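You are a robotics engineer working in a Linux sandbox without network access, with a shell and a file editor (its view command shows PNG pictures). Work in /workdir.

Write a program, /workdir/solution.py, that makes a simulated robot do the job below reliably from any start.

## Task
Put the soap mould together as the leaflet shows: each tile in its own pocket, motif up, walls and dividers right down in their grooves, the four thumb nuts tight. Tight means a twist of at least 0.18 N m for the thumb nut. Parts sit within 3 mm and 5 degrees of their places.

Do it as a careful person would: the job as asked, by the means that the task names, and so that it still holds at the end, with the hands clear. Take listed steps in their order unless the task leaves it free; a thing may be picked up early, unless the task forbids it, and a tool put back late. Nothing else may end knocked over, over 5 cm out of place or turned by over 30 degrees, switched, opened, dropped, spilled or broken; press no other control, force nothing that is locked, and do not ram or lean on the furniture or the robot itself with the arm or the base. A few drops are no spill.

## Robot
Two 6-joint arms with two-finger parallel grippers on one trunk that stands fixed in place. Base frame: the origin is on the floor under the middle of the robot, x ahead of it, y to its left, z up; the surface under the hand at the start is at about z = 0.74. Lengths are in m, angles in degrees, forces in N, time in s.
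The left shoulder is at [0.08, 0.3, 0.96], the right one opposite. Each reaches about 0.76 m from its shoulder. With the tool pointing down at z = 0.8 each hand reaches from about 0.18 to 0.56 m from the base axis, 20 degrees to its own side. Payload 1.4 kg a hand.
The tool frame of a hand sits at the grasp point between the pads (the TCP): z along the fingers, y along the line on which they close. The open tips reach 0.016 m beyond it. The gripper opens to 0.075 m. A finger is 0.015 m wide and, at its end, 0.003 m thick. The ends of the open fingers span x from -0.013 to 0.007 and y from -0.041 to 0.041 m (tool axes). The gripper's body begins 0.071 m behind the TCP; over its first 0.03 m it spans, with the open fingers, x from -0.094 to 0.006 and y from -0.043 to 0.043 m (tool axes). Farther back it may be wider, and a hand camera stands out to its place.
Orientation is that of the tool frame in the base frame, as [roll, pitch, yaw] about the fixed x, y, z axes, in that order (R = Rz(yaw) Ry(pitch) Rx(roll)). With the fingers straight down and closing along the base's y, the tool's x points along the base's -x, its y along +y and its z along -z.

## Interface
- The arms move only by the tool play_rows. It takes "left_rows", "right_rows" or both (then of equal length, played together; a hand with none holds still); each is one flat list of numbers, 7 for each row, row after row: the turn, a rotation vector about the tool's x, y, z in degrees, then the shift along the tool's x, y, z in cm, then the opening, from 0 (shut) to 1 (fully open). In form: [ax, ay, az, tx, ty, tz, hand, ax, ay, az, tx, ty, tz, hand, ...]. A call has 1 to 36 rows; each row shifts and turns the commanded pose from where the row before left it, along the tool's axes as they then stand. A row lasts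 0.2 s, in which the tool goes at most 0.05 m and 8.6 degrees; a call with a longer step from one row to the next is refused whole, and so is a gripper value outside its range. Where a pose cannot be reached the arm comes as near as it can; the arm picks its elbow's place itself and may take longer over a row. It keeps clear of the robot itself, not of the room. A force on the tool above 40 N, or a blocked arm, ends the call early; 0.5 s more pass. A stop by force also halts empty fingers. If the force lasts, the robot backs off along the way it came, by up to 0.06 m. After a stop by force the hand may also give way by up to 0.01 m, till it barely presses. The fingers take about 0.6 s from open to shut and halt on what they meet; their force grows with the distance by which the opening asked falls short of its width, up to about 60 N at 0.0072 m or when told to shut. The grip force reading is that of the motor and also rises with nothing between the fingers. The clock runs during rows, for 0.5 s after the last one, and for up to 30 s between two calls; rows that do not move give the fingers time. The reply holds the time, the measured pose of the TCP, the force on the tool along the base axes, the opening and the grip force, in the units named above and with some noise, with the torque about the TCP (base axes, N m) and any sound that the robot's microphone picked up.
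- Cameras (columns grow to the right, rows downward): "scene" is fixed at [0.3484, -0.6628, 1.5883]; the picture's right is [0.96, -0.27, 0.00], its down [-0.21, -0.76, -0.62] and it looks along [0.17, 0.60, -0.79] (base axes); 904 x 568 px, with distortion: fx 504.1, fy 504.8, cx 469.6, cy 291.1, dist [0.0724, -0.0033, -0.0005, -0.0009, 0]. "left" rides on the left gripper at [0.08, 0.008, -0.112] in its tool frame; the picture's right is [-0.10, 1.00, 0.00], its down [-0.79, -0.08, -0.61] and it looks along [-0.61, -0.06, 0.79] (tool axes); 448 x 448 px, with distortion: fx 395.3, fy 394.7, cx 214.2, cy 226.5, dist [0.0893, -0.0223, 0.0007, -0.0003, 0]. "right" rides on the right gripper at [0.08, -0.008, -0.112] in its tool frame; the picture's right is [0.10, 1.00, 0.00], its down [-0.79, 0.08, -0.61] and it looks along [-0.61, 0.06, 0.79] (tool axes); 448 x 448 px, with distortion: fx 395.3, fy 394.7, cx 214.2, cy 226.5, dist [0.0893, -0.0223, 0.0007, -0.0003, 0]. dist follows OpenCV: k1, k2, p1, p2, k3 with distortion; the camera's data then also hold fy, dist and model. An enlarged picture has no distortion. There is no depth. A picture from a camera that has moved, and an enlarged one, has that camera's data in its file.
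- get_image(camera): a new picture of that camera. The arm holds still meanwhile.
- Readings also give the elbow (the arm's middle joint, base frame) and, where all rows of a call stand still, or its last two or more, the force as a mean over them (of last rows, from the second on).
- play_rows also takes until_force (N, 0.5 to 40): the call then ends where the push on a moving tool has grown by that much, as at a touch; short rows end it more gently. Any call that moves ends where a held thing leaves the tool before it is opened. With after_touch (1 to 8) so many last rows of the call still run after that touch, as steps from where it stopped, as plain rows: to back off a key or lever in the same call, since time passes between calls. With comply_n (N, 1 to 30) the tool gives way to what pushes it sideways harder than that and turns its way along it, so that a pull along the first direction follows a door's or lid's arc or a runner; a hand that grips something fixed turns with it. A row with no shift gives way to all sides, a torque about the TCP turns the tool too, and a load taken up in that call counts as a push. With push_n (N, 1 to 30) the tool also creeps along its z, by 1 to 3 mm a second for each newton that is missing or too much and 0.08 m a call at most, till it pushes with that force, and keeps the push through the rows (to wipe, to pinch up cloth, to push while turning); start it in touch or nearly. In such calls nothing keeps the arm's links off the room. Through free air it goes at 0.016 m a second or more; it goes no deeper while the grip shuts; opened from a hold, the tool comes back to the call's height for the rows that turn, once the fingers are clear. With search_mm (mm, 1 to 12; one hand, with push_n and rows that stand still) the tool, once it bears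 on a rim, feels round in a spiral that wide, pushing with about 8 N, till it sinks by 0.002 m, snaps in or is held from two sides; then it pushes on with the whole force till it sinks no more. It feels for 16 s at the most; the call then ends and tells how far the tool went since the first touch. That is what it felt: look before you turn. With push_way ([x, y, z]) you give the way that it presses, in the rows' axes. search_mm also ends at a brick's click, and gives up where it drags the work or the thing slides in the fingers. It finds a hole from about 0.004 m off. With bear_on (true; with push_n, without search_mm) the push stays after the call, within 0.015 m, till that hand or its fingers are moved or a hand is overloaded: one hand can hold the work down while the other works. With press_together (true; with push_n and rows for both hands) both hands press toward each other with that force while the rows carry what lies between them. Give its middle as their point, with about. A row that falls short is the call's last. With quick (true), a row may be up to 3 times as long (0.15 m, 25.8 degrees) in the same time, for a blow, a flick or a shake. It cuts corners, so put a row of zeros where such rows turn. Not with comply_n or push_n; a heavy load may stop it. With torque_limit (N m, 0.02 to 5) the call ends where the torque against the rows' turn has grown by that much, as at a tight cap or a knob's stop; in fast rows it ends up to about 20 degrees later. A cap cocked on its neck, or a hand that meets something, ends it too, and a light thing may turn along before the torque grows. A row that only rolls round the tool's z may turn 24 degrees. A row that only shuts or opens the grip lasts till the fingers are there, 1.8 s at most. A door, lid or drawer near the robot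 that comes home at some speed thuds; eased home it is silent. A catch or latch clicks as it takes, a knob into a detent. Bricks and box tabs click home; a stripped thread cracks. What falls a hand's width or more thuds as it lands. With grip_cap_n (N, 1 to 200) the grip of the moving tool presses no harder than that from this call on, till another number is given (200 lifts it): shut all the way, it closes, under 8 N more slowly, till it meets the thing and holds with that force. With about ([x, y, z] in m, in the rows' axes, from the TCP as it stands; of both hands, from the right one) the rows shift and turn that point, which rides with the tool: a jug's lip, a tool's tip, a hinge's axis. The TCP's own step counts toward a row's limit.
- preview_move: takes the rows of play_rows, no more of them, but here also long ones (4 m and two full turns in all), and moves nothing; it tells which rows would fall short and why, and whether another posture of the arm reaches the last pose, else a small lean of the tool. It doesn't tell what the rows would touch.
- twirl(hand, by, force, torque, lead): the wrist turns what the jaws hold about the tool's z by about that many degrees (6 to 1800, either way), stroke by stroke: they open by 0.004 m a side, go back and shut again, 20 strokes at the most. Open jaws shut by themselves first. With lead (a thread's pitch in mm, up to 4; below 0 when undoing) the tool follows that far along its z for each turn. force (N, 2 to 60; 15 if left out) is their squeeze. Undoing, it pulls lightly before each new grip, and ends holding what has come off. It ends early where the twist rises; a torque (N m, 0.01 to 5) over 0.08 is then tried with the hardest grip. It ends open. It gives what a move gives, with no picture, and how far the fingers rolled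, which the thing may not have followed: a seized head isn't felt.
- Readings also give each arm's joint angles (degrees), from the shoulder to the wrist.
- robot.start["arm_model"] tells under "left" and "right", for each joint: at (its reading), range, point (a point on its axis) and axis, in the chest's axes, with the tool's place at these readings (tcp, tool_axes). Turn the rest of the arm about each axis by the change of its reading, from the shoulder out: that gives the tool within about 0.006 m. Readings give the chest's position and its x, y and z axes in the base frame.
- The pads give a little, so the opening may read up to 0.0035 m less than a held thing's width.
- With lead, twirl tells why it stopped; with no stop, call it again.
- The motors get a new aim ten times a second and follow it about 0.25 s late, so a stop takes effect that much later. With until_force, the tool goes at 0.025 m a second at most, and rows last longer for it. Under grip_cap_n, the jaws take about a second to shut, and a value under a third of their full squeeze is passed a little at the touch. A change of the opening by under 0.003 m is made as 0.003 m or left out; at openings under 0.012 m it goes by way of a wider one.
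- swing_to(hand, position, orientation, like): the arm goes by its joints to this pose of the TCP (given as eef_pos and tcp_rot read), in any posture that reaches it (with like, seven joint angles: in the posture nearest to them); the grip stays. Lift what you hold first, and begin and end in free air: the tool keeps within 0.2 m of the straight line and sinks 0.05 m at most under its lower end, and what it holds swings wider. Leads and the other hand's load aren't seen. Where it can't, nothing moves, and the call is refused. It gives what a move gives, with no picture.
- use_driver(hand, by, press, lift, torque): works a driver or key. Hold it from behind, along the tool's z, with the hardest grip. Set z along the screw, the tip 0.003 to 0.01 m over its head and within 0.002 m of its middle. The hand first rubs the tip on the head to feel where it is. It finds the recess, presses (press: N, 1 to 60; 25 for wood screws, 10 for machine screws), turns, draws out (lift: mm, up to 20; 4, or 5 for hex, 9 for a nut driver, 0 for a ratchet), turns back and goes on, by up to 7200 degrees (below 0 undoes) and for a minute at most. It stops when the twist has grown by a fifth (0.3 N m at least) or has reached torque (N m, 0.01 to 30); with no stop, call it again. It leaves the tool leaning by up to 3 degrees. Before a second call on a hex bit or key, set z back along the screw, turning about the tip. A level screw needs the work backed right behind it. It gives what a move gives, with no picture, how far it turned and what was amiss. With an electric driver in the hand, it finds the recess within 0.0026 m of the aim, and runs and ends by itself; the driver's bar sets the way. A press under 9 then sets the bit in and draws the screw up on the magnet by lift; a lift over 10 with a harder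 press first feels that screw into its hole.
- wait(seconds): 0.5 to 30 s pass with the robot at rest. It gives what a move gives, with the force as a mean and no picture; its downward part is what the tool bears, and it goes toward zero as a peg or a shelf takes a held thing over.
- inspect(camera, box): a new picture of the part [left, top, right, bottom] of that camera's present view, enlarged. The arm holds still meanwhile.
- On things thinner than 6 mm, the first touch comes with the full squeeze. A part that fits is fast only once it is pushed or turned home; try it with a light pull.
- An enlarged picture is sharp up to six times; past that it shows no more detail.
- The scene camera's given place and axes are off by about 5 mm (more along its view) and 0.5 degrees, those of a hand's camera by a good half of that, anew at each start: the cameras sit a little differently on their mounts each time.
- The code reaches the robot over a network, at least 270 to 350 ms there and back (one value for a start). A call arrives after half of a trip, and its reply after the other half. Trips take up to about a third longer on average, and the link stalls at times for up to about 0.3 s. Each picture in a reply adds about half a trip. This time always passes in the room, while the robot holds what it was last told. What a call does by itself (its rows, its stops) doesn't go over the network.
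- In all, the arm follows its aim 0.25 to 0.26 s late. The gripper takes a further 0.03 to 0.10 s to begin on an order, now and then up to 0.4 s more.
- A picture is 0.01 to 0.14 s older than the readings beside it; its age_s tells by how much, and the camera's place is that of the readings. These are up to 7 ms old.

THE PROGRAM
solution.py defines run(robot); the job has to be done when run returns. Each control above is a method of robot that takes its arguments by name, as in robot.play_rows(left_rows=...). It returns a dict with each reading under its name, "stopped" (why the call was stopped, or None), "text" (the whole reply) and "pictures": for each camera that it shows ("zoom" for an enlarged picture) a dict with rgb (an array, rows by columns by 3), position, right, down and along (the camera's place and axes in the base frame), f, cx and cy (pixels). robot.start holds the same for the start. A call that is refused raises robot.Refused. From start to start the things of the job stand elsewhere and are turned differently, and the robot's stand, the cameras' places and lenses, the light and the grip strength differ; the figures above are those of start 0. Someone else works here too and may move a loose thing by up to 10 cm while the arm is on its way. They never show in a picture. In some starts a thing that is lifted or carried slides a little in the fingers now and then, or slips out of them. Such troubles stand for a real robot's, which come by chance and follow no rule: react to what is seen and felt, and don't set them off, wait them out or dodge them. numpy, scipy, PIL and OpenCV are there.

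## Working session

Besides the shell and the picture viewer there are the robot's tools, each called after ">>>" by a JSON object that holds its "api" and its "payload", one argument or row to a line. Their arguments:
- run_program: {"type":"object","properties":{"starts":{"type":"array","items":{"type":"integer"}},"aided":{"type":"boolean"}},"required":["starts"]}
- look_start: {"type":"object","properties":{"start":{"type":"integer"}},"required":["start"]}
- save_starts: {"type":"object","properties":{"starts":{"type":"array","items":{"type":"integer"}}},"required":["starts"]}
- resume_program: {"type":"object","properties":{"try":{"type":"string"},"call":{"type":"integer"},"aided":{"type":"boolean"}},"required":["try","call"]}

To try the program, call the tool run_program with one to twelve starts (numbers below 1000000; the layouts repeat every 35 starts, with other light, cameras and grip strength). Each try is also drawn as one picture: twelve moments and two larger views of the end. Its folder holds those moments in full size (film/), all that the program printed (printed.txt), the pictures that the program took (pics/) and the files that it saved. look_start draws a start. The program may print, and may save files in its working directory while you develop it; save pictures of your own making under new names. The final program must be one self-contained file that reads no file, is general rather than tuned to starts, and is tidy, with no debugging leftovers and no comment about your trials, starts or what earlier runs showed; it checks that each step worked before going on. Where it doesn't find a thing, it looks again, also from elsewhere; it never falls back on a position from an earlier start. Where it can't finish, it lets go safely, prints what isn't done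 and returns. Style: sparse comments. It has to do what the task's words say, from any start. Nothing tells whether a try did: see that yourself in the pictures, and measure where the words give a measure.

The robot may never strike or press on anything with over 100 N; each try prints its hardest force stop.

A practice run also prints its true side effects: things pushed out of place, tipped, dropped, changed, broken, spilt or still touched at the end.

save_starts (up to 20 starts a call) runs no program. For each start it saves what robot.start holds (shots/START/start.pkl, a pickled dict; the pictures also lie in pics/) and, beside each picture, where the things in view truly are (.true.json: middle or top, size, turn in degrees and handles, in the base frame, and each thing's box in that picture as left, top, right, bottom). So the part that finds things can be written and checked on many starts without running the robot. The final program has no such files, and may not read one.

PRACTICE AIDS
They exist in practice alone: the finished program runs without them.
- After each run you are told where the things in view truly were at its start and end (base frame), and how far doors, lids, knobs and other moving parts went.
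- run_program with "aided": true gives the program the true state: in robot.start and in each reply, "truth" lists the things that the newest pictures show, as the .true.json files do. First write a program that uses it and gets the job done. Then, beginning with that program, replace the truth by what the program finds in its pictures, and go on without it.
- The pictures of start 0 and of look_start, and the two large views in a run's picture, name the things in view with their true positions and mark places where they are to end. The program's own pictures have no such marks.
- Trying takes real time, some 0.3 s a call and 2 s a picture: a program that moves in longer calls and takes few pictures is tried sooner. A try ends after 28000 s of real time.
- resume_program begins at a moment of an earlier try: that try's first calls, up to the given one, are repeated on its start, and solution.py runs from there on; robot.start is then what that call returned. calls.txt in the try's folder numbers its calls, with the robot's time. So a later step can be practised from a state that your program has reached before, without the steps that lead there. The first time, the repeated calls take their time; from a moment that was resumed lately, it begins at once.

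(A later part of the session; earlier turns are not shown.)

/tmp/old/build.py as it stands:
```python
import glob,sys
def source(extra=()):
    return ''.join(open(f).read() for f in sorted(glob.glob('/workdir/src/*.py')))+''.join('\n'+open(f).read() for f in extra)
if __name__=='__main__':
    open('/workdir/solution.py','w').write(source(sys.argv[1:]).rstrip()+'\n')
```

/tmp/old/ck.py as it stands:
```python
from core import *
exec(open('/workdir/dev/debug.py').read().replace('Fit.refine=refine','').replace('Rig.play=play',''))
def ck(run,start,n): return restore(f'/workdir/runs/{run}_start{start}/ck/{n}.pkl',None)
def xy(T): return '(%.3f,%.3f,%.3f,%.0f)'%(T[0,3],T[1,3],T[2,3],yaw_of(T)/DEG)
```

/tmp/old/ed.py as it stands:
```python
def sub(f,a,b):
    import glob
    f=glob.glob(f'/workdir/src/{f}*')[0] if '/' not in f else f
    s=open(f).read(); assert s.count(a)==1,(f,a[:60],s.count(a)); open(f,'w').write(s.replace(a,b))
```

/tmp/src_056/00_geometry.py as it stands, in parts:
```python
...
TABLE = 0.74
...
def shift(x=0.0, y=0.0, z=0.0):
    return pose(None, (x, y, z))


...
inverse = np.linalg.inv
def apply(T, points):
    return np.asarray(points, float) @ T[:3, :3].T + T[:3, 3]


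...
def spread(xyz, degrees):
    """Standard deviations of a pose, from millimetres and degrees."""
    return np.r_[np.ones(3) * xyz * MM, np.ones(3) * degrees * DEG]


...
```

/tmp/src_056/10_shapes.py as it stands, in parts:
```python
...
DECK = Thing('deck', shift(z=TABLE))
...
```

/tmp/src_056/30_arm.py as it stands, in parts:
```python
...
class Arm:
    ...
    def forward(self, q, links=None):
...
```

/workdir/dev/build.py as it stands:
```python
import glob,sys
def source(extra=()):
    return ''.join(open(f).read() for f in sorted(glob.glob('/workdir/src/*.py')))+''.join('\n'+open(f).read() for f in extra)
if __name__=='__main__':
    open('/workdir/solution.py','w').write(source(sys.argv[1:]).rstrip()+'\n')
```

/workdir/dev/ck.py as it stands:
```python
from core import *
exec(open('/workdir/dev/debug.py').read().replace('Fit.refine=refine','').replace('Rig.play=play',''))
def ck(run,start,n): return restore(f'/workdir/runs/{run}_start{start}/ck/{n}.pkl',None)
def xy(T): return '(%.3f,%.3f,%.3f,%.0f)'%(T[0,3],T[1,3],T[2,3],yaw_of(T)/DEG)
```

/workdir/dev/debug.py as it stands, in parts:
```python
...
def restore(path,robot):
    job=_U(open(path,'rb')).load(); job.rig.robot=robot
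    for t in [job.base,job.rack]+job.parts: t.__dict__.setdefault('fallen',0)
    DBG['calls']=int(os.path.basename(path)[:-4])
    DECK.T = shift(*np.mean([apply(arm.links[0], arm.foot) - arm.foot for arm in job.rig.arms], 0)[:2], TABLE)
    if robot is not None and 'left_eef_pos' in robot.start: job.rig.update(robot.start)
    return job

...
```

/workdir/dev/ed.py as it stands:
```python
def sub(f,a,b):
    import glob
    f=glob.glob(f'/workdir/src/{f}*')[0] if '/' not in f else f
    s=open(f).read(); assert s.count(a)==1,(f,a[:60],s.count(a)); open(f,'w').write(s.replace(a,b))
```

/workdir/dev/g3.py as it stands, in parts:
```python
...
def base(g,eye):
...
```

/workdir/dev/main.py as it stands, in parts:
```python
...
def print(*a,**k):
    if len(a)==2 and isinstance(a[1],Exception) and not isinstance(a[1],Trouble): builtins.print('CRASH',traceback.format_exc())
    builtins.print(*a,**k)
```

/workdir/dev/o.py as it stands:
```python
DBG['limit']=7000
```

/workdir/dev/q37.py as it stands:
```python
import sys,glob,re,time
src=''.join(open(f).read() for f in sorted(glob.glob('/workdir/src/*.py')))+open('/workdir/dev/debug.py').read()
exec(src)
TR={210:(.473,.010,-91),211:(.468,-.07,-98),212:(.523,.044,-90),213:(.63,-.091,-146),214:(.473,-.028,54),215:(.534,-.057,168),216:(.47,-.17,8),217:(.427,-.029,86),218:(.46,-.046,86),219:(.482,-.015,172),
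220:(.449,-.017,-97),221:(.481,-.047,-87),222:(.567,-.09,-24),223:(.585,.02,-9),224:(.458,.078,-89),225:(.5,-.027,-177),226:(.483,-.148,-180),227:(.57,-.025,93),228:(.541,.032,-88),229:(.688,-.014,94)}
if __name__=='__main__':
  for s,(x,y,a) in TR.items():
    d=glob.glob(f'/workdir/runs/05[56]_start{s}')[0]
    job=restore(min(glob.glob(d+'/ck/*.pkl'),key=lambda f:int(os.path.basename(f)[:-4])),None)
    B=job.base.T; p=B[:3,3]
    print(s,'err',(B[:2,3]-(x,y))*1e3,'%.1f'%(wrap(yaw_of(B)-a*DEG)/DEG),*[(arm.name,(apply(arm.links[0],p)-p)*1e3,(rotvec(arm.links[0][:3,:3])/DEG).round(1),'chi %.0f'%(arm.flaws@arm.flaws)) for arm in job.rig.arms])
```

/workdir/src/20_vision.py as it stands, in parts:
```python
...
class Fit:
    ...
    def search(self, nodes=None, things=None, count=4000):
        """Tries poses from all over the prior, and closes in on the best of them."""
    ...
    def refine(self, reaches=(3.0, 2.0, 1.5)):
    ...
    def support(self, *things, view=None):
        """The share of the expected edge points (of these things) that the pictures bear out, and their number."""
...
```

```bash
cd /workdir && PYTHONPATH=dev python - <<'E'
from ed import sub
sub('70','.refine().support()[0] > 0.41 + 0.01 * k * k:','.refine().support()[0] > 0.48:')
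sub('30','''        """Takes the camera's fitted pose as a sighting, and fits the flaws to all sightings."""
        seen = camera @ inverse(self.read @ self.camera.T) @ self.forward(self.q) @ self.camera.T
        self.sightings.append((self.q, seen, inverse(np.linalg.cholesky(covariance + np.diag(spread(0.6, 0.12) ** 2)))))
        qs, seen, whiten = map(np.array, zip(*self.sightings))
        for _ in range(2):
''','''        """Takes the camera's fitted pose as a sighting."""
        seen = camera @ inverse(self.read @ self.camera.T) @ self.forward(self.q) @ self.camera.T
        self.sightings.append((self.q, seen, inverse(np.linalg.cholesky(covariance + np.diag(spread(0.6, 0.12) ** 2)))))
        self.fit_flaws(np.eye(4))

    def fit_flaws(self, move):
        """Fits the flaws to all sightings, once these are moved like this."""
        self.sightings = [(q, move @ seen, whiten) for q, seen, whiten in self.sightings]
        qs, seen, whiten = map(np.array, zip(*self.sightings))
        for _ in range(2):
''')
sub('60','''        DECK.T = shift(*np.mean([apply(arm.links[0], arm.foot) - arm.foot for arm in self.rig.arms], 0)[:2], TABLE)
''','''        # A shift that both arms seem to have is mostly the scene camera's error about the base.
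        common = lambda: np.mean([apply(arm.links[0], arm.foot) - arm.foot for arm in self.rig.arms], 0)[:2]
        move = shift(*-0.9 * common())
        self.base.T = move @ self.base.T
        for arm in self.rig.arms:
            arm.fit_flaws(move)
        DECK.T = shift(*common(), TABLE)
''')
E
cat > dev/q41.py <<'E'
from ck import *
import re
exec(re.search(r'TR=\{.*?\}',open('/workdir/dev/q37.py').read(),re.S)[0])
E0=[];E1=[]
for s,(x,y,a) in TR.items():
    d=glob.glob(f'/workdir/runs/05[56]_start{s}')[0]
    job=restore(min(glob.glob(d+'/ck/*.pkl'),key=lambda f:int(os.path.basename(f)[:-4])),None)
    chi=[a.flaws@a.flaws for a in job.rig.arms]
    common=lambda: np.mean([apply(arm.links[0], arm.foot) - arm.foot for arm in job.rig.arms], 0)[:2]
    e0=(job.base.T[:2,3]-(x,y))*1e3; c0=common()*1e3
    move=shift(*-0.9*common()); job.base.T=move@job.base.T
    for a in job.rig.arms: a.fit_flaws(move)
    e1=(job.base.T[:2,3]-(x,y))*1e3; E0.append(e0); E1.append(e1)
    print(s,e0.round(0),c0.round(0),e1.round(0),(common()*1e3).round(0),np.round(chi),np.round([a.flaws@a.flaws for a in job.rig.arms]))
print(np.mean(E0,0),np.std(E0,0),np.mean(E1,0),np.std(E1,0))
E
cd dev && python q41.py
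```

```text
210 [-12. -24.] [ -3. -19.] [-10.  -8.] [-0. -2.] [10.  9.] [6. 6.]
211 [ 2. -8.] [-6. -7.] [ 8. -1.] [-1. -1.] [5. 6.] [3. 6.]
212 [ 6. -4.] [14.  1.] [-6. -4.] [ 1. -0.] [ 6. 14.] [ 4. 14.]
213 [-1. -0.] [-0. -1.] [-1.  1.] [-0. -0.] [5. 6.] [5. 6.]
214 [  8. -21.] [ 15. -18.] [-5. -4.] [ 1. -1.] [18. 11.] [8. 8.]
215 [ 7. 19.] [ 7. 10.] [ 1. 10.] [1. 1.] [ 8. 10.] [7. 8.]
216 [-8. -3.] [-21.  -7.] [10.  3.] [-3. -1.] [19.  8.] [12.  6.]
217 [  0. -11.] [ -3. -11.] [ 3. -1.] [-0. -1.] [ 9. 11.] [9. 9.]
218 [ 2. -8.] [ 9. -5.] [-5. -3.] [ 1. -1.] [11.  3.] [9. 3.]
219 [ 6. -2.] [0. 2.] [ 6. -4.] [0. 0.] [10.  6.] [10.  6.]
220 [-12.  11.] [ 0. 11.] [-12.   1.] [0. 1.] [8. 6.] [6. 5.]
221 [-0.  3.] [4. 4.] [-4. -1.] [1. 1.] [17. 10.] [15. 10.]
222 [ -3. -11.] [ -5. -10.] [ 1. -2.] [-1. -1.] [10.  7.] [8. 7.]
223 [-0. -1.] [ 4. -6.] [-4.  4.] [ 0. -1.] [6. 7.] [6. 6.]
224 [-2. -7.] [-3. -5.] [ 1. -2.] [-0. -1.] [ 5. 14.] [ 6. 12.]
225 [-35.  -4.] [-34.   6.] [-4. -9.] [-4.  1.] [18. 26.] [ 7. 10.]
226 [-9.  1.] [-12.   1.] [ 2. -0.] [-1.  0.] [8. 9.] [5. 8.]
227 [-9.  4.] [-13.   4.] [2. 1.] [-2.  1.] [15.  5.] [11.  5.]
228 [-5. -7.] [ 4. -3.] [-9. -5.] [ 0. -0.] [3. 9.] [3. 9.]
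229 [-1. -7.] [ -6. -11.] [4. 3.] [-1. -1.] [ 4. 19.] [ 3. 14.]
[-3.35 -3.99] [9.33 9.4 ] [-1.05 -1.16] [5.81 4.2 ]
```

```bash
cd /workdir && echo "DBG['until']=lambda job: sum(s.done for s in job.slots)>=2" > dev/o.py && python dev/build.py dev/debug.py dev/main.py dev/o.py
```

```text
(no output)
```

>>> {"api": "run_program", "payload": {
  "starts": [225]
}}

```text
start 225: the program ran to its end; ended at 408 s after 173 calls; force stops 0; side effects: none; picture: runs/057_start225/film.png
truly, at the start (base frame, m): mould base middle [0.5, -0.027, 0.786], turned -177.0 degrees; pink motif tile middle [0.489, -0.376, 0.747], turned -126.0 degrees; yellow motif tile middle [0.311, -0.525, 0.747], turned 166.0 degrees; teal motif tile middle [0.521, -0.194, 0.747], turned -149.0 degrees; purple motif tile middle [0.336, -0.206, 0.747], turned -102.0 degrees; orange motif tile middle [0.484, -0.473, 0.747], turned -106.0 degrees; blue motif tile middle [0.362, -0.413, 0.747], turned -167.0 degrees; long wall middle [0.286, 0.304, 0.765], turned -83.0 degrees; end wall middle [0.497, 0.317, 0.765], turned 87.0 degrees; cross divider middle [0.593, 0.289, 0.771], turned -85.0 degrees; clamp bar middle [0.68, -0.34, 0.745], turned -90.0 degrees; long wall middle [0.343, 0.262, 0.765], turned 94.0 degrees; end wall middle [0.446, 0.218, 0.765], turned -86.0 degrees; cross divider middle [0.632, 0.292, 0.771], turned -85.0 degrees; clamp bar middle [0.587, -0.366, 0.745], turned 77.0 degrees; long divider middle [0.553, 0.285, 0.771], turned -85.0 degrees
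truly, at the end (base frame, m): mould base middle [0.419, -0.042, 0.786], turned -175.0 degrees; pink motif tile middle [0.489, -0.376, 0.747], turned -126.0 degrees; yellow motif tile middle [0.423, -0.081, 0.762], turned 5.0 degrees; teal motif tile middle [0.521, -0.194, 0.747], turned -149.0 degrees; purple motif tile middle [0.336, -0.206, 0.747], turned -102.0 degrees; orange motif tile middle [0.415, -0.004, 0.762], turned 5.0 degrees; blue motif tile middle [0.362, -0.413, 0.747], turned -167.0 degrees; long wall middle [0.286, 0.304, 0.765], turned -83.0 degrees; end wall middle [0.497, 0.317, 0.765], turned 87.0 degrees; cross divider middle [0.593, 0.289, 0.771], turned -85.0 degrees; clamp bar middle [0.68, -0.34, 0.745], turned -90.0 degrees; long wall middle [0.343, 0.262, 0.765], turned 94.0 degrees; end wall middle [0.446, 0.218, 0.765], turned -86.0 degrees; cross divider middle [0.632, 0.292, 0.771], turned -85.0 degrees; clamp bar middle [0.587, -0.366, 0.745], turned 77.0 degrees; long divider middle [0.553, 0.285, 0.771], turned -85.0 degrees
 misfit [ 0.3 -0.5  0.5 -0.3 -1.7 -0.1] xy 0.6 z -0.7..1.6
[170 258s]    misfit [-0.1 -0.6  0.7 -0.2 -1.7 -0.2] xy 0.7 z -0.4..1.8
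[173 261s]  fit watch 0.74/1200 base 0.74/918 [ 0.  -0.6  0.   0.   0.   0. ] [ 0.4 -0.1  0.9  0.1  0.   0. ] [ 0.3  0.2 -0.   0.  -0.  -0. ]
[173 261s]    misfit [ 0.5 -0.3  0.1  0.1 -0.4 -0.1] xy 0.6 z -0.2..0.4
[173 261s] stop
[173 261s] END 2 done; MB 261 cpu 43
                                                                                                                                                                                                                                                                                                                                                                                                                                                                                                                                                                                                                                                                                                                                                                                                                                                                                                                                                                                                                                                                                                                                                                                                                                                                                                                                                                                                                                                                                                                                                                                                                                                                                                                                                                                                                                                                                                                                                                                                                                                                                                                                                                                    .
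```

```bash
cd /workdir && echo "DBG['limit']=7000" > dev/o.py && python dev/build.py dev/debug.py dev/main.py dev/o.py && rm -rf /tmp/src_058 && cp -r src /tmp/src_058; df -h /workdir | tail -1; du -sh runs
```

```text
/dev/vda        252G   15G   67G  19% /
14G	runs
```

>>> {"api": "run_program", "payload": {
  "starts": [230,231,232,233,234,235,236,237,238,239]
}}

```text
start 230: the program ran to its end; ended at 2224 s after 1142 calls; force stops 0; side effects: none; picture: runs/058_start230/film.png
truly, at the start (base frame, m): mould base middle [0.569, 0.03, 0.786], turned -95.0 degrees; pink motif tile middle [0.494, -0.315, 0.747], turned -164.0 degrees; yellow motif tile middle [0.374, -0.408, 0.747], turned -32.0 degrees; teal motif tile middle [0.507, -0.173, 0.747], turned -69.0 degrees; purple motif tile middle [0.402, -0.172, 0.747], turned -80.0 degrees; orange motif tile middle [0.512, -0.459, 0.747], turned -133.0 degrees; blue motif tile middle [0.407, -0.315, 0.747], turned -85.0 degrees; long wall middle [0.389, 0.329, 0.765], turned -83.0 degrees; end wall middle [0.487, 0.349, 0.765], turned 93.0 degrees; cross divider middle [0.639, 0.273, 0.771], turned -105.0 degrees; clamp bar middle [0.654, -0.232, 0.745], turned -93.0 degrees; long wall middle [0.448, 0.341, 0.765], turned 92.0 degrees; end wall middle [0.527, 0.35, 0.765], turned -93.0 degrees; cross divider middle [0.678, 0.263, 0.771], turned -105.0 degrees; clamp bar middle [0.718, -0.2, 0.745], turned -89.0 degrees; long divider middle [0.601, 0.283, 0.771], turned -105.0 degrees
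truly, at the end (base frame, m): mould base middle [0.459, 0.016, 0.786], turned -87.0 degrees; pink motif tile middle [0.494, 0.074, 0.762], turned -87.0 degrees; yellow motif tile middle [0.497, 0.019, 0.762], turned -87.0 degrees; teal motif tile middle [0.5, -0.039, 0.762], turned -87.0 degrees; purple motif tile middle [0.418, 0.07, 0.762], turned -87.0 degrees; orange motif tile middle [0.42, 0.014, 0.762], turned -87.0 degrees; blue motif tile middle [0.423, -0.043, 0.762], turned -87.0 degrees; long wall middle [0.542, 0.02, 0.785], turned 93.0 degrees; end wall middle [0.455, 0.105, 0.785], turned -177.0 degrees; cross divider middle [0.46, -0.013, 0.785], turned -177.0 degrees; clamp bar middle [0.465, -0.087, 0.815], turned 3.0 degrees; long wall middle [0.375, 0.012, 0.785], turned -87.0 degrees; end wall middle [0.463, -0.073, 0.785], turned 3.0 degrees; cross divider middle [0.458, 0.044, 0.785], turned 3.0 degrees; clamp bar middle [0.452, 0.12, 0.815], turned -177.0 degrees; long divider middle [0.459, 0.016, 0.785], turned 93.0 degrees
ew by the amount asked; the commanded pose is now the measured one
[1138 2598s] TEXT ["right joints allow a turn about the tool's z of: [220.0, -20.0]", 'stopped in row 6 (right hand): the torque grew by the amount asked; the commanded pose is now the measured one']
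[1138 2598s]   twist True 0.45 [-0.03, 0.1, -0.06] w 23.4 55.9
The mould is put together.
[1142 2604s] END 19 done; MB 260 cpu 195
                                                                                                                                                                                                                                                                                                                                                                                                                                                                                                                                                                                                                                                                                                                                                                                                                                                                                                                                                                                                                                                                                                                                                                                                                                                                                                                                                                                                                                                                                                                                                                                                                                                                                                                                                                                                                                                                                                                                                                                                                                                                                                                                                                                    .

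start 231: the program ran to its end; ended at 2234 s after 1144 calls; force stops 0; side effects: none; picture: runs/058_start231/film.png
truly, at the start (base frame, m): mould base middle [0.54, 0.039, 0.786], turned -91.0 degrees; pink motif tile middle [0.525, -0.299, 0.747], turned -115.0 degrees; yellow motif tile middle [0.408, -0.365, 0.747], turned -67.0 degrees; teal motif tile middle [0.562, -0.208, 0.747], turned 97.0 degrees; purple motif tile middle [0.432, -0.197, 0.747], turned -100.0 degrees; orange motif tile middle [0.562, -0.411, 0.747], turned 45.0 degrees; blue motif tile middle [0.419, -0.279, 0.747], turned -97.0 degrees; long wall middle [0.402, 0.328, 0.765], turned -90.0 degrees; end wall middle [0.497, 0.335, 0.765], turned 96.0 degrees; cross divider middle [0.646, 0.339, 0.771], turned -94.0 degrees; clamp bar middle [0.745, 0.075, 0.745], turned -111.0 degrees; long wall middle [0.447, 0.344, 0.765], turned 94.0 degrees; end wall middle [0.546, 0.294, 0.765], turned -91.0 degrees; cross divider middle [0.686, 0.336, 0.771], turned -94.0 degrees; clamp bar middle [0.707, -0.218, 0.745], turned 39.0 degrees; long divider middle [0.607, 0.342, 0.771], turned -94.0 degrees
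truly, at the end (base frame, m): mould base middle [0.446, 0.007, 0.786], turned -83.0 degrees; pink motif tile middle [0.477, 0.068, 0.762], turned -83.0 degrees; yellow motif tile middle [0.484, 0.012, 0.762], turned -83.0 degrees; teal motif tile middle [0.491, -0.045, 0.762], turned 97.0 degrees; purple motif tile middle [0.4, 0.059, 0.762], turned -83.0 degrees; orange motif tile middle [0.408, 0.003, 0.762], turned 97.0 degrees; blue motif tile middle [0.415, -0.055, 0.762], turned -83.0 degrees; long wall middle [0.363, -0.004, 0.785], turned -83.0 degrees; end wall middle [0.456, -0.082, 0.785], turned 7.0 degrees; cross divider middle [0.45, -0.022, 0.785], turned -173.0 degrees; clamp bar middle [0.434, 0.11, 0.815], turned 7.0 degrees; long wall middle [0.529, 0.017, 0.785], turned 97.0 degrees; end wall middle [0.435, 0.095, 0.785], turned -173.0 degrees; cross divider middle [0.443, 0.035, 0.785], turned -173.0 degrees; clamp bar middle [0.458, -0.096, 0.815], turned 7.0 degrees; long divider middle [0.446, 0.006, 0.785], turned 97.0 degrees
 by the amount asked; the commanded pose is now the measured one
[1140 2669s] TEXT ["right joints allow a turn about the tool's z of: [180.0, -60.0]", 'stopped in row 5 (right hand): the torque grew by the amount asked; the commanded pose is now the measured one']
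[1140 2669s]   twist True 0.45 [-0.03, -0.17, -0.05] w 23.5 59.2
The mould is put together.
[1144 2674s] END 19 done; MB 261 cpu 181
                                                                                                                                                                                                                                                                                                                                                                                                                                                                                                                                                                                                                                                                                                                                                                                                                                                                                                                                                                                                                                                                                                                                                                                                                                                                                                                                                                                                                                                                                                                                                                                                                                                                                                                                                                                                                                                                                                                                                                                                                                                                                                                                                                                    .

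start 232: the program ran to its end; ended at 1944 s after 956 calls; force stops 0; side effects: none; picture: runs/058_start232/film.png
truly, at the start (base frame, m): mould base middle [0.506, 0.093, 0.786], turned -105.0 degrees; pink motif tile middle [0.433, -0.232, 0.747], turned -173.0 degrees; yellow motif tile middle [0.29, -0.414, 0.747], turned -84.0 degrees; teal motif tile middle [0.416, -0.121, 0.747], turned -100.0 degrees; purple motif tile middle [0.297, -0.17, 0.747], turned -69.0 degrees; orange motif tile middle [0.422, -0.351, 0.747], turned -155.0 degrees; blue motif tile middle [0.297, -0.326, 0.747], turned 125.0 degrees; long wall middle [0.281, 0.377, 0.765], turned -101.0 degrees; end wall middle [0.402, 0.395, 0.765], turned 86.0 degrees; cross divider middle [0.53, 0.371, 0.771], turned -88.0 degrees; clamp bar middle [0.517, -0.257, 0.745], turned -94.0 degrees; long wall middle [0.345, 0.386, 0.765], turned 91.0 degrees; end wall middle [0.436, 0.362, 0.765], turned -91.0 degrees; cross divider middle [0.57, 0.372, 0.771], turned -88.0 degrees; clamp bar middle [0.644, -0.25, 0.745], turned -75.0 degrees; long divider middle [0.49, 0.369, 0.771], turned -88.0 degrees
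truly, at the end (base frame, m): mould base middle [0.412, 0.023, 0.786], turned -91.0 degrees; pink motif tile middle [0.452, 0.079, 0.762], turned 89.0 degrees; yellow motif tile middle [0.451, 0.022, 0.762], turned -91.0 degrees; teal motif tile middle [0.451, -0.035, 0.762], turned -91.0 degrees; purple motif tile middle [0.374, 0.08, 0.762], turned -91.0 degrees; orange motif tile middle [0.374, 0.024, 0.762], turned -91.0 degrees; blue motif tile middle [0.373, -0.033, 0.762], turned 90.0 degrees; long wall middle [0.496, 0.022, 0.785], turned 89.0 degrees; end wall middle [0.411, -0.066, 0.785], turned -1.0 degrees; cross divider middle [0.414, 0.051, 0.785], turned 179.0 degrees; clamp bar middle [0.41, -0.081, 0.815], turned 179.0 degrees; long wall middle [0.329, 0.024, 0.785], turned -91.0 degrees; end wall middle [0.414, 0.112, 0.785], turned 179.0 degrees; cross divider middle [0.413, -0.006, 0.785], turned 179.0 degrees; clamp bar middle [0.413, 0.127, 0.815], turned -1.0 degrees; long divider middle [0.413, 0.023, 0.785], turned -91.0 degrees
e grew by the amount asked; the commanded pose is now the measured one
[952 2344s] TEXT ["right joints allow a turn about the tool's z of: [200.0, -40.0]", 'stopped in row 8 (right hand): the torque grew by the amount asked; the commanded pose is now the measured one']
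[952 2344s]   twist True 0.45 [-0.1, 0.1, -0.04] w 23.4 53.2
The mould is put together.
[956 2349s] END 19 done; MB 259 cpu 144
                                                                                                                                                                                                                                                                                                                                                                                                                                                                                                                                                                                                                                                                                                                                                                                                                                                                                                                                                                                                                                                                                                                                                                                                                                                                                                                                                                                                                                                                                                                                                                                                                                                                                                                                                                                                                                                                                                                                                                                                                                                                                                                                                                                    .

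start 233: the program ran to its end; ended at 1923 s after 984 calls; force stops 0; side effects: none; picture: runs/058_start233/film.png
truly, at the start (base frame, m): mould base middle [0.454, -0.108, 0.786], turned 94.0 degrees; pink motif tile middle [0.433, -0.422, 0.747], turned -73.0 degrees; yellow motif tile middle [0.25, -0.58, 0.747], turned -139.0 degrees; teal motif tile middle [0.346, -0.321, 0.747], turned -72.0 degrees; purple motif tile middle [0.25, -0.357, 0.747], turned -105.0 degrees; orange motif tile middle [0.381, -0.515, 0.747], turned -171.0 degrees; blue motif tile middle [0.289, -0.464, 0.747], turned -70.0 degrees; long wall middle [0.23, 0.172, 0.765], turned -86.0 degrees; end wall middle [0.341, 0.154, 0.765], turned 92.0 degrees; cross divider middle [0.495, 0.193, 0.771], turned -120.0 degrees; clamp bar middle [0.615, -0.347, 0.745], turned 0.0 degrees; long wall middle [0.291, 0.207, 0.765], turned 96.0 degrees; end wall middle [0.383, 0.144, 0.765], turned -90.0 degrees; cross divider middle [0.53, 0.173, 0.771], turned -120.0 degrees; clamp bar middle [0.693, -0.471, 0.745], turned -137.0 degrees; long divider middle [0.461, 0.213, 0.771], turned -120.0 degrees
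truly, at the end (base frame, m): mould base middle [0.422, -0.083, 0.786], turned 103.0 degrees; pink motif tile middle [0.397, -0.147, 0.762], turned -77.0 degrees; yellow motif tile middle [0.385, -0.092, 0.762], turned -77.0 degrees; teal motif tile middle [0.371, -0.036, 0.762], turned -77.0 degrees; purple motif tile middle [0.472, -0.13, 0.762], turned 103.0 degrees; orange motif tile middle [0.46, -0.075, 0.762], turned -77.0 degrees; blue motif tile middle [0.446, -0.019, 0.762], turned 103.0 degrees; long wall middle [0.341, -0.102, 0.785], turned -77.0 degrees; end wall middle [0.442, -0.17, 0.785], turned 13.0 degrees; cross divider middle [0.415, -0.056, 0.785], turned -167.0 degrees; clamp bar middle [0.398, 0.019, 0.815], turned 13.0 degrees; long wall middle [0.503, -0.064, 0.785], turned 103.0 degrees; end wall middle [0.402, 0.004, 0.785], turned -167.0 degrees; cross divider middle [0.43, -0.111, 0.785], turned -167.0 degrees; clamp bar middle [0.446, -0.184, 0.815], turned -167.0 degrees; long divider middle [0.422, -0.083, 0.785], turned 103.0 degrees
que grew by the amount asked; the commanded pose is now the measured one
[980 2272s] TEXT ["left joints allow a turn about the tool's z of: [20.0, -30.0]", 'stopped in row 7 (left hand): the torque grew by the amount asked; the commanded pose is now the measured one']
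[980 2272s]   twist True 0.45 [-0.1, -0.07, 0.02] w 23.7 49.7
The mould is put together.
[984 2278s] END 19 done; MB 292 cpu 161
                                                                                                                                                                                                                                                                                                                                                                                                                                                                                                                                                                                                                                                                                                                                                                                                                                                                                                                                                                                                                                                                                                                                                                                                                                                                                                                                                                                                                                                                                                                                                                                                                                                                                                                                                                                                                                                                                                                                                                                                                                                                                                                                                                                    .

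start 234: the program ran to its end; ended at 1873 s after 988 calls; force stops 0; side effects: none; picture: runs/058_start234/film.png
truly, at the start (base frame, m): mould base middle [0.411, 0.028, 0.786], turned -79.0 degrees; pink motif tile middle [0.367, -0.293, 0.747], turned -78.0 degrees; yellow motif tile middle [0.246, -0.431, 0.747], turned 57.0 degrees; teal motif tile middle [0.376, -0.21, 0.747], turned 103.0 degrees; purple motif tile middle [0.269, -0.195, 0.747], turned 116.0 degrees; orange motif tile middle [0.406, -0.485, 0.747], turned -80.0 degrees; blue motif tile middle [0.263, -0.307, 0.747], turned -101.0 degrees; long wall middle [0.23, 0.346, 0.765], turned -90.0 degrees; end wall middle [0.341, 0.325, 0.765], turned 79.0 degrees; cross divider middle [0.501, 0.289, 0.771], turned -118.0 degrees; clamp bar middle [0.503, -0.26, 0.745], turned -82.0 degrees; long wall middle [0.291, 0.318, 0.765], turned 92.0 degrees; end wall middle [0.389, 0.344, 0.765], turned -87.0 degrees; cross divider middle [0.537, 0.27, 0.771], turned -118.0 degrees; clamp bar middle [0.592, -0.073, 0.745], turned -97.0 degrees; long divider middle [0.466, 0.307, 0.771], turned -118.0 degrees
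truly, at the end (base frame, m): mould base middle [0.412, 0.027, 0.786], turned -79.0 degrees; pink motif tile middle [0.439, 0.091, 0.762], turned -79.0 degrees; yellow motif tile middle [0.449, 0.034, 0.762], turned 101.0 degrees; teal motif tile middle [0.46, -0.022, 0.762], turned 101.0 degrees; purple motif tile middle [0.363, 0.076, 0.762], turned 101.0 degrees; orange motif tile middle [0.374, 0.02, 0.762], turned -79.0 degrees; blue motif tile middle [0.384, -0.036, 0.762], turned -79.0 degrees; long wall middle [0.33, 0.012, 0.785], turned -79.0 degrees; end wall middle [0.429, -0.06, 0.785], turned 11.0 degrees; cross divider middle [0.406, 0.056, 0.785], turned -169.0 degrees; clamp bar middle [0.432, -0.073, 0.815], turned -169.0 degrees; long wall middle [0.494, 0.044, 0.785], turned 101.0 degrees; end wall middle [0.395, 0.115, 0.785], turned -169.0 degrees; cross divider middle [0.416, 0.0, 0.785], turned -169.0 degrees; clamp bar middle [0.393, 0.13, 0.815], turned -169.0 degrees; long divider middle [0.412, 0.028, 0.785], turned 101.0 degrees
grew by the amount asked; the commanded pose is now the measured one
[984 2332s] TEXT ["right joints allow a turn about the tool's z of: [220.0, -20.0]", 'stopped in row 5 (right hand): the torque grew by the amount asked; the commanded pose is now the measured one']
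[984 2332s]   twist True 0.45 [-0.04, 0.11, -0.13] w 23.4 56.5
The mould is put together.
[988 2338s] END 19 done; MB 221 cpu 146
                                                                                                                                                                                                                                                                                                                                                                                                                                                                                                                                                                                                                                                                                                                                                                                                                                                                                                                                                                                                                                                                                                                                                                                                                                                                                                                                                                                                                                                                                                                                                                                                                                                                                                                                                                                                                                                                                                                                                                                                                                                                                                                                                                                    .

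start 235: the program ran to its end; ended at 1988 s after 1036 calls; force stops 0; side effects: none; picture: runs/058_start235/film.png
truly, at the start (base frame, m): mould base middle [0.533, -0.073, 0.786], turned -96.0 degrees; pink motif tile middle [0.472, -0.372, 0.747], turned 82.0 degrees; yellow motif tile middle [0.382, -0.471, 0.747], turned -92.0 degrees; teal motif tile middle [0.525, -0.283, 0.747], turned 83.0 degrees; purple motif tile middle [0.437, -0.259, 0.747], turned -90.0 degrees; orange motif tile middle [0.505, -0.544, 0.747], turned -13.0 degrees; blue motif tile middle [0.373, -0.364, 0.747], turned 92.0 degrees; long wall middle [0.368, 0.226, 0.765], turned 95.0 degrees; end wall middle [0.49, 0.229, 0.765], turned 98.0 degrees; cross divider middle [0.681, 0.194, 0.771], turned -109.0 degrees; clamp bar middle [0.768, -0.128, 0.745], turned 101.0 degrees; long wall middle [0.436, 0.264, 0.765], turned 93.0 degrees; end wall middle [0.567, 0.199, 0.765], turned -103.0 degrees; cross divider middle [0.718, 0.181, 0.771], turned -109.0 degrees; clamp bar middle [0.711, -0.325, 0.745], turned 179.0 degrees; long divider middle [0.643, 0.207, 0.771], turned -109.0 degrees
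truly, at the end (base frame, m): mould base middle [0.432, -0.046, 0.786], turned -90.0 degrees; pink motif tile middle [0.471, 0.01, 0.762], turned 89.0 degrees; yellow motif tile middle [0.471, -0.046, 0.762], turned -90.0 degrees; teal motif tile middle [0.47, -0.104, 0.762], turned 90.0 degrees; purple motif tile middle [0.394, 0.011, 0.762], turned -90.0 degrees; orange motif tile middle [0.394, -0.045, 0.762], turned 90.0 degrees; blue motif tile middle [0.393, -0.103, 0.762], turned 89.0 degrees; long wall middle [0.349, -0.046, 0.785], turned -90.0 degrees; end wall middle [0.434, 0.042, 0.785], turned 180.0 degrees; cross divider middle [0.433, -0.018, 0.785], turned 179.0 degrees; clamp bar middle [0.432, -0.15, 0.815], turned 0.0 degrees; long wall middle [0.516, -0.047, 0.785], turned 89.0 degrees; end wall middle [0.432, -0.135, 0.785], turned 0.0 degrees; cross divider middle [0.432, -0.075, 0.785], turned 179.0 degrees; clamp bar middle [0.432, 0.059, 0.815], turned 180.0 degrees; long divider middle [0.433, -0.046, 0.785], turned 89.0 degrees
, 0.04] w 24.4 52.8
[1028 2442s]   twist True 0.45 [0.0, 0.23, 0.01] w 24.4 53.0
[1029 2449s]   twist True 0.45 [0.03, 0.15, 0.07] w 24.4 53.1
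[1030 2455s]   twist True 0.45 [0.35, -0.12, 0.08] w 24.4 53.0
[1031 2464s]   twist True 0.45 [-0.1, 0.04, 0.27] w 24.4 52.6
[1032 2474s]   twist True 0.45 [-0.1, 0.09, 0.55] w 23.9 52.8
The mould is put together.
[1036 2480s] END 19 done; MB 249 cpu 157
                                                                                                                                                                                                                                                                                                                                                                                                                                                                                                                                                                                                                                                                                                                                                                                                                                                                                                                                                                                                                                                                                                                                                                                                                                                                                                                                                                                                                                                                                                                                                                                                                                                                                                                                                                                                                                                                                                                                                                                                                                                                                                                                                                                    .

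start 236: the program ran to its end; ended at 3281 s after 1493 calls; force stops 0; side effects: none; picture: runs/058_start236/film.png
truly, at the start (base frame, m): mould base middle [0.602, 0.016, 0.786], turned -134.0 degrees; pink motif tile middle [0.495, -0.279, 0.747], turned -94.0 degrees; yellow motif tile middle [0.446, -0.445, 0.747], turned -120.0 degrees; teal motif tile middle [0.593, -0.227, 0.747], turned -96.0 degrees; purple motif tile middle [0.399, -0.251, 0.747], turned 58.0 degrees; orange motif tile middle [0.511, -0.352, 0.747], turned -97.0 degrees; blue motif tile middle [0.372, -0.341, 0.747], turned -90.0 degrees; long wall middle [0.386, 0.327, 0.765], turned -84.0 degrees; end wall middle [0.505, 0.372, 0.765], turned 89.0 degrees; cross divider middle [0.647, 0.293, 0.771], turned -87.0 degrees; clamp bar middle [0.603, -0.377, 0.745], turned 88.0 degrees; long wall middle [0.443, 0.336, 0.765], turned 86.0 degrees; end wall middle [0.535, 0.331, 0.765], turned -91.0 degrees; cross divider middle [0.687, 0.295, 0.771], turned -87.0 degrees; clamp bar middle [0.758, -0.334, 0.745], turned -40.0 degrees; long divider middle [0.607, 0.291, 0.771], turned -87.0 degrees
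truly, at the end (base frame, m): mould base middle [0.439, -0.005, 0.786], turned -91.0 degrees; pink motif tile middle [0.479, 0.051, 0.762], turned -91.0 degrees; yellow motif tile middle [0.478, -0.007, 0.762], turned -91.0 degrees; teal motif tile middle [0.476, -0.063, 0.762], turned -91.0 degrees; purple motif tile middle [0.402, 0.052, 0.762], turned 89.0 degrees; orange motif tile middle [0.401, -0.005, 0.762], turned -91.0 degrees; blue motif tile middle [0.399, -0.062, 0.762], turned -91.0 degrees; long wall middle [0.523, -0.008, 0.785], turned 89.0 degrees; end wall middle [0.437, -0.095, 0.785], turned -1.0 degrees; cross divider middle [0.44, -0.035, 0.785], turned 179.0 degrees; clamp bar middle [0.438, -0.11, 0.815], turned 179.0 degrees; long wall middle [0.356, -0.004, 0.785], turned -91.0 degrees; cross divider middle [0.44, 0.022, 0.785], turned 179.0 degrees; clamp bar middle [0.44, 0.099, 0.815], turned -1.0 degrees; long divider middle [0.44, -0.006, 0.785], turned 89.0 degrees; thumb nut middle [0.354, -0.108, 0.827], turned 6.0 degrees
w by the amount asked; the commanded pose is now the measured one
[1489 3144s] TEXT ["right joints allow a turn about the tool's z of: [200.0, -40.0]", 'stopped in row 8 (right hand): the torque grew by the amount asked; the commanded pose is now the measured one']
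[1489 3144s]   twist True 0.45 [-0.03, -0.22, 0.05] w 23.4 52.1
The mould is put together.
[1493 3150s] END 19 done; MB 255 cpu 371
                                                                                                                                                                                                                                                                                                                                                                                                                                                                                                                                                                                                                                                                                                                                                                                                                                                                                                                                                                                                                                                                                                                                                                                                                                                                                                                                                                                                                                                                                                                                                                                                                                                                                                                                                                                                                                                                                                                                                                                                                                                                                                                                                                                    .

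start 237: the program ran to its end; ended at 833 s after 401 calls; force stops 0; side effects: none; picture: runs/058_start237/film.png
truly, at the start (base frame, m): mould base middle [0.601, 0.011, 0.786], turned -96.0 degrees; pink motif tile middle [0.515, -0.342, 0.747], turned -61.0 degrees; yellow motif tile middle [0.332, -0.488, 0.747], turned 3.0 degrees; teal motif tile middle [0.469, -0.229, 0.747], turned 49.0 degrees; purple motif tile middle [0.364, -0.209, 0.747], turned -87.0 degrees; orange motif tile middle [0.5, -0.476, 0.747], turned -18.0 degrees; blue motif tile middle [0.394, -0.366, 0.747], turned 112.0 degrees; long wall middle [0.339, 0.289, 0.765], turned -98.0 degrees; end wall middle [0.437, 0.227, 0.765], turned 93.0 degrees; cross divider middle [0.606, 0.309, 0.771], turned -54.0 degrees; clamp bar middle [0.649, -0.212, 0.745], turned 152.0 degrees; long wall middle [0.39, 0.27, 0.765], turned 90.0 degrees; end wall middle [0.48, 0.278, 0.765], turned -94.0 degrees; cross divider middle [0.638, 0.332, 0.771], turned -54.0 degrees; clamp bar middle [0.669, -0.382, 0.745], turned -27.0 degrees; long divider middle [0.573, 0.286, 0.771], turned -54.0 degrees
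truly, at the end (base frame, m): mould base middle [0.601, 0.011, 0.786], turned -96.0 degrees; pink motif tile middle [0.644, 0.065, 0.762], turned -96.0 degrees; yellow motif tile middle [0.639, 0.007, 0.762], turned 84.0 degrees; teal motif tile middle [0.634, -0.05, 0.762], turned 84.0 degrees; purple motif tile middle [0.567, 0.072, 0.762], turned -96.0 degrees; orange motif tile middle [0.562, 0.015, 0.762], turned 84.0 degrees; blue motif tile middle [0.556, -0.042, 0.762], turned 85.0 degrees; long wall middle [0.518, 0.019, 0.785], turned -96.0 degrees; end wall middle [0.437, 0.227, 0.765], turned 93.0 degrees; cross divider middle [0.606, 0.309, 0.771], turned -54.0 degrees; clamp bar middle [0.649, -0.212, 0.745], turned 152.0 degrees; long wall middle [0.39, 0.27, 0.765], turned 90.0 degrees; end wall middle [0.48, 0.278, 0.765], turned -94.0 degrees; cross divider middle [0.638, 0.332, 0.771], turned -54.0 degrees; clamp bar middle [0.669, -0.382, 0.745], turned -27.0 degrees; long divider middle [0.573, 0.286, 0.771], turned -54.0 degrees
cover
Not done: long wall is not in its place; end wall is not in its place; end wall is not in its place; long divider is not in its place; cross divider is not in its place; cross divider is not in its place; bar is not in its place; bar is not in its place; nut is not in its place; nut is not in its place; nut is not in its place; nut is not in its place
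[401 734s] END 7 done; MB 260 cpu 124
                                                                                                                                                                                                                                                                                                                                                                                                                                                                                                                                                                                                                                                                                                                                                                                                                                                                                                                                                                                                                                                                                                                                                                                                                                                                                                                                                                                                                                                                                                                                                                                                                                                                                                                                                                                                                                                                                                                                                                                                                                                                                                                                                                                    .

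start 238: the program ran to its end; ended at 1707 s after 976 calls; force stops 0; side effects: none; picture: runs/058_start238/film.png
truly, at the start (base frame, m): mould base middle [0.503, 0.043, 0.786], turned 80.0 degrees; pink motif tile middle [0.509, -0.281, 0.747], turned -133.0 degrees; yellow motif tile middle [0.27, -0.366, 0.747], turned -20.0 degrees; teal motif tile middle [0.407, -0.208, 0.747], turned 124.0 degrees; purple motif tile middle [0.326, -0.076, 0.747], turned 97.0 degrees; orange motif tile middle [0.39, -0.3, 0.747], turned 105.0 degrees; blue motif tile middle [0.287, -0.228, 0.747], turned 95.0 degrees; long wall middle [0.272, 0.359, 0.765], turned -82.0 degrees; end wall middle [0.387, 0.391, 0.765], turned 91.0 degrees; cross divider middle [0.548, 0.376, 0.771], turned -73.0 degrees; clamp bar middle [0.494, -0.39, 0.745], turned -176.0 degrees; long wall middle [0.35, 0.34, 0.765], turned 91.0 degrees; end wall middle [0.427, 0.39, 0.765], turned -98.0 degrees; cross divider middle [0.586, 0.388, 0.771], turned -73.0 degrees; clamp bar middle [0.675, -0.265, 0.745], turned 95.0 degrees; long divider middle [0.51, 0.364, 0.771], turned -73.0 degrees
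truly, at the end (base frame, m): mould base middle [0.442, -0.014, 0.786], turned 94.0 degrees; pink motif tile middle [0.408, -0.074, 0.762], turned -85.0 degrees; yellow motif tile middle [0.403, -0.018, 0.762], turned -86.0 degrees; teal motif tile middle [0.399, 0.04, 0.762], turned 94.0 degrees; purple motif tile middle [0.485, -0.068, 0.762], turned 95.0 degrees; orange motif tile middle [0.48, -0.012, 0.762], turned 94.0 degrees; blue motif tile middle [0.476, 0.046, 0.762], turned 94.0 degrees; long wall middle [0.359, -0.021, 0.785], turned -86.0 degrees; end wall middle [0.435, 0.074, 0.785], turned -176.0 degrees; cross divider middle [0.548, 0.376, 0.771], turned -73.0 degrees; clamp bar middle [0.494, -0.39, 0.745], turned -176.0 degrees; long wall middle [0.526, -0.008, 0.785], turned 94.0 degrees; end wall middle [0.45, -0.104, 0.785], turned 4.0 degrees; cross divider middle [0.586, 0.387, 0.771], turned -73.0 degrees; clamp bar middle [0.675, -0.265, 0.745], turned 95.0 degrees; long divider middle [0.535, -0.206, 0.765], turned -171.0 degrees
.   0.4]|long divider 0.75/112 [-0.3  0.6  0.   0.   0.  -0.3] [-0.4 -0.4  0.1  0.2  0.1 -0. ]
Not done: long divider is not in its place; cross divider is not in its place; cross divider is not in its place; bar is not in its place; bar is not in its place; nut is not in its place; nut is not in its place; nut is not in its place; nut is not in its place
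[976 2460s] END 10 done; MB 261 cpu 175
                                                                                                                                                                                                                                                                                                                                                                                                                                                                                                                                                                                                                                                                                                                                                                                                                                                                                                                                                                                                                                                                                                                                                                                                                                                                                                                                                                                                                                                                                                                                                                                                                                                                                                                                                                                                                                                                                                                                                                                                                                                                                                                                                                                    .

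start 239: the program ran to its end; ended at 1889 s after 1000 calls; force stops 0; side effects: none; picture: runs/058_start239/film.png
truly, at the start (base frame, m): mould base middle [0.505, -0.061, 0.786], turned -90.0 degrees; pink motif tile middle [0.509, -0.421, 0.747], turned 169.0 degrees; yellow motif tile middle [0.365, -0.466, 0.747], turned -90.0 degrees; teal motif tile middle [0.56, -0.299, 0.747], turned -171.0 degrees; purple motif tile middle [0.375, -0.268, 0.747], turned -98.0 degrees; orange motif tile middle [0.513, -0.534, 0.747], turned 36.0 degrees; blue motif tile middle [0.385, -0.38, 0.747], turned 140.0 degrees; long wall middle [0.322, 0.253, 0.765], turned -93.0 degrees; end wall middle [0.533, 0.273, 0.765], turned 95.0 degrees; cross divider middle [0.684, 0.155, 0.771], turned -84.0 degrees; clamp bar middle [0.711, -0.416, 0.745], turned -3.0 degrees; long wall middle [0.38, 0.243, 0.765], turned 89.0 degrees; end wall middle [0.44, 0.221, 0.765], turned -109.0 degrees; cross divider middle [0.724, 0.16, 0.771], turned -84.0 degrees; clamp bar middle [0.692, -0.076, 0.745], turned 101.0 degrees; long divider middle [0.645, 0.151, 0.771], turned -84.0 degrees
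truly, at the end (base frame, m): mould base middle [0.404, -0.041, 0.786], turned -88.0 degrees; pink motif tile middle [0.441, 0.017, 0.762], turned 92.0 degrees; yellow motif tile middle [0.443, -0.039, 0.762], turned -89.0 degrees; teal motif tile middle [0.444, -0.097, 0.762], turned -88.0 degrees; purple motif tile middle [0.365, 0.016, 0.762], turned -88.0 degrees; orange motif tile middle [0.366, -0.041, 0.762], turned 92.0 degrees; blue motif tile middle [0.367, -0.099, 0.762], turned 92.0 degrees; long wall middle [0.488, -0.039, 0.785], turned 91.0 degrees; end wall middle [0.403, 0.048, 0.785], turned -179.0 degrees; cross divider middle [0.406, -0.07, 0.785], turned 1.0 degrees; clamp bar middle [0.408, -0.145, 0.815], turned 2.0 degrees; long wall middle [0.321, -0.043, 0.785], turned -89.0 degrees; end wall middle [0.407, -0.13, 0.785], turned 1.0 degrees; cross divider middle [0.405, -0.012, 0.785], turned 1.0 degrees; clamp bar middle [0.403, 0.063, 0.815], turned 1.0 degrees; long divider middle [0.405, -0.041, 0.785], turned -88.0 degrees
e grew by the amount asked; the commanded pose is now the measured one
[996 2287s] TEXT ["right joints allow a turn about the tool's z of: [20.0, -220.0]", 'stopped in row 7 (right hand): the torque grew by the amount asked; the commanded pose is now the measured one']
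[996 2287s]   twist True 0.45 [0.01, 0.25, 0.0] w 23.8 59.2
The mould is put together.
[1000 2293s] END 19 done; MB 250 cpu 165
                                                                                                                                                                                                                                                                                                                                                                                                                                                                                                                                                                                                                                                                                                                                                                                                                                                                                                                                                                                                                                                                                                                                                                                                                                                                                                                                                                                                                                                                                                                                                                                                                                                                                                                                                                                                                                                                                                                                                                                                                                                                                                                                                                                    .
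```

```bash
cd /workdir; grep -E '^\[[0-9]+ [0-9]+s\] (>|!!)|Trouble|CRASH' runs/058_start237/printed.txt | cut -c1-150 | awk '{k=$3$4$5} k!=p{print} {p=k}' | head -70
```

```text
[0 0s] > recover
[4 3s] > spot_base
[7 7s] > calibrate left
[19 28s] > calibrate right
[32 50s] > search
[63 158s] > arrange
[63 159s] > pick right nut(0.353,-0.011,0.740,-0) cost 0.0 lean 0 tilt 5 at -0 open 42
[70 167s] > put_down right (0.373,-0.284,0.740,-16)
[76 182s] > pick left nut(0.451,0.060,0.740,0) cost 0.0 lean 0 tilt 5 at -0 open 42
[85 191s] > put_down left (0.456,0.427,0.740,28)
[86 198s] !! in put_down the nut slipped out of the fingers
Trouble: the nut slipped out of the fingers
[86 198s] > recover
[86 198s] > lose nut(0.461,0.075,0.822,1)
[87 198s] > search
[95 215s] > arrange
[95 216s] > pick left nut(0.321,0.076,0.740,0) cost 0.0 lean 0 tilt 5 at -0 open 42
[104 225s] > put_down left (0.429,0.447,0.740,26)
[111 239s] > pick left nut(0.488,0.063,0.752,168) cost 7.7 lean 0 tilt 90 at 6 open 21
[118 247s] !! in pick the hand does not get down to the nut
Trouble: the hand does not get down to the nut
[118 247s] > recover
[120 248s] > search
[128 263s] > lose nut(0.487,0.063,0.752,166)
[128 266s] > arrange
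[128 266s] > pick right nut(0.308,-0.123,0.740,-0) cost 0.0 lean 0 tilt 5 at -0 open 42
[138 279s] > put_down right (0.438,-0.294,0.740,-53)
[144 294s] > scrutinise nut(0.481,0.074,0.752,126)
[153 308s] > pick right orange(0.503,-0.473,0.740,73) cost 4.5 lean 0 tilt 30 at 7 open 68
[162 318s] > place right slot orange (0.000,-0.038,0.015,-90)
[176 338s] > pick right blue(0.396,-0.365,0.740,-157) cost 2.9 lean 0 tilt 20 at 5 open 68
[186 347s] > place right slot blue (0.057,-0.038,0.015,-90)
[200 372s] > draw_near teal(0.469,-0.226,0.740,140)
[200 372s] > pick right teal(0.469,-0.226,0.740,140) cost 5.2 lean 0 tilt 40 at 9 open 68
[209 382s] > place right slot teal (0.057,0.038,0.015,-90)
[236 431s] > draw_near yellow(0.335,-0.486,0.740,94)
[236 431s] > pick right yellow(0.335,-0.486,0.740,94) cost 11.7 lean 0 tilt 45 at 26 open 68
[247 442s] > place right slot yellow (0.000,0.038,0.015,-90)
[271 479s] > bring purple(0.363,-0.208,0.740,-176) slot purple
[271 479s] > draw_near purple(0.363,-0.208,0.740,-176)
[271 480s] > pick right purple(0.363,-0.208,0.740,-176) cost 0.0 lean 0 tilt 5 at 1 open 68
[280 489s] > put_down right (0.391,-0.156,0.740,165)
[286 495s] > pick left purple(0.392,-0.157,0.740,165) cost 3.9 lean 0 tilt 25 at -2 open 68
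[293 503s] > place left slot purple (-0.057,-0.038,0.015,-90)
[310 530s] > bring pink(0.515,-0.337,0.740,-150) slot pink
[310 530s] > draw_near pink(0.515,-0.337,0.740,-150)
[310 531s] > pick right pink(0.515,-0.337,0.740,-150) cost 0.0 lean 0 tilt 5 at 1 open 68
[321 542s] > put_down right (0.373,-0.129,0.740,173)
[327 549s] > pick left pink(0.373,-0.130,0.740,174) cost 5.0 lean 0 tilt 35 at 8 open 68
[335 557s] > place left slot pink (-0.057,0.038,0.015,-90)
[355 586s] > pick left long wall(0.329,0.291,0.740,-98) cost 2.2 lean 0 tilt 10 at -17 open 36
[365 599s] > place left slot long wall (0.000,-0.084,0.020,0)
[391 651s] > bring long wall(0.382,0.270,0.740,91) slot long wall
[391 651s] > draw_near long wall(0.382,0.270,0.740,91)
Trouble: no hand can bring the long wall to its place
[391 651s] > recover
[392 653s] > search
[400 668s] > arrange
[400 674s] > bring long wall(0.382,0.270,0.740,91) slot long wall
[400 674s] > draw_near long wall(0.382,0.270,0.740,91)
Trouble: no hand can bring the long wall to its place
[400 675s] > recover
[400 675s] > arrange
[400 681s] > bring long wall(0.382,0.270,0.740,91) slot long wall
[400 681s] > draw_near long wall(0.382,0.270,0.740,91)
Trouble: no hand can bring the long wall to its place
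[400 681s] > recover
[400 681s] > arrange
[400 690s] > bring long wall(0.382,0.270,0.740,91) slot long wall
[400 690s] > draw_near long wall(0.382,0.270,0.740,91)
```

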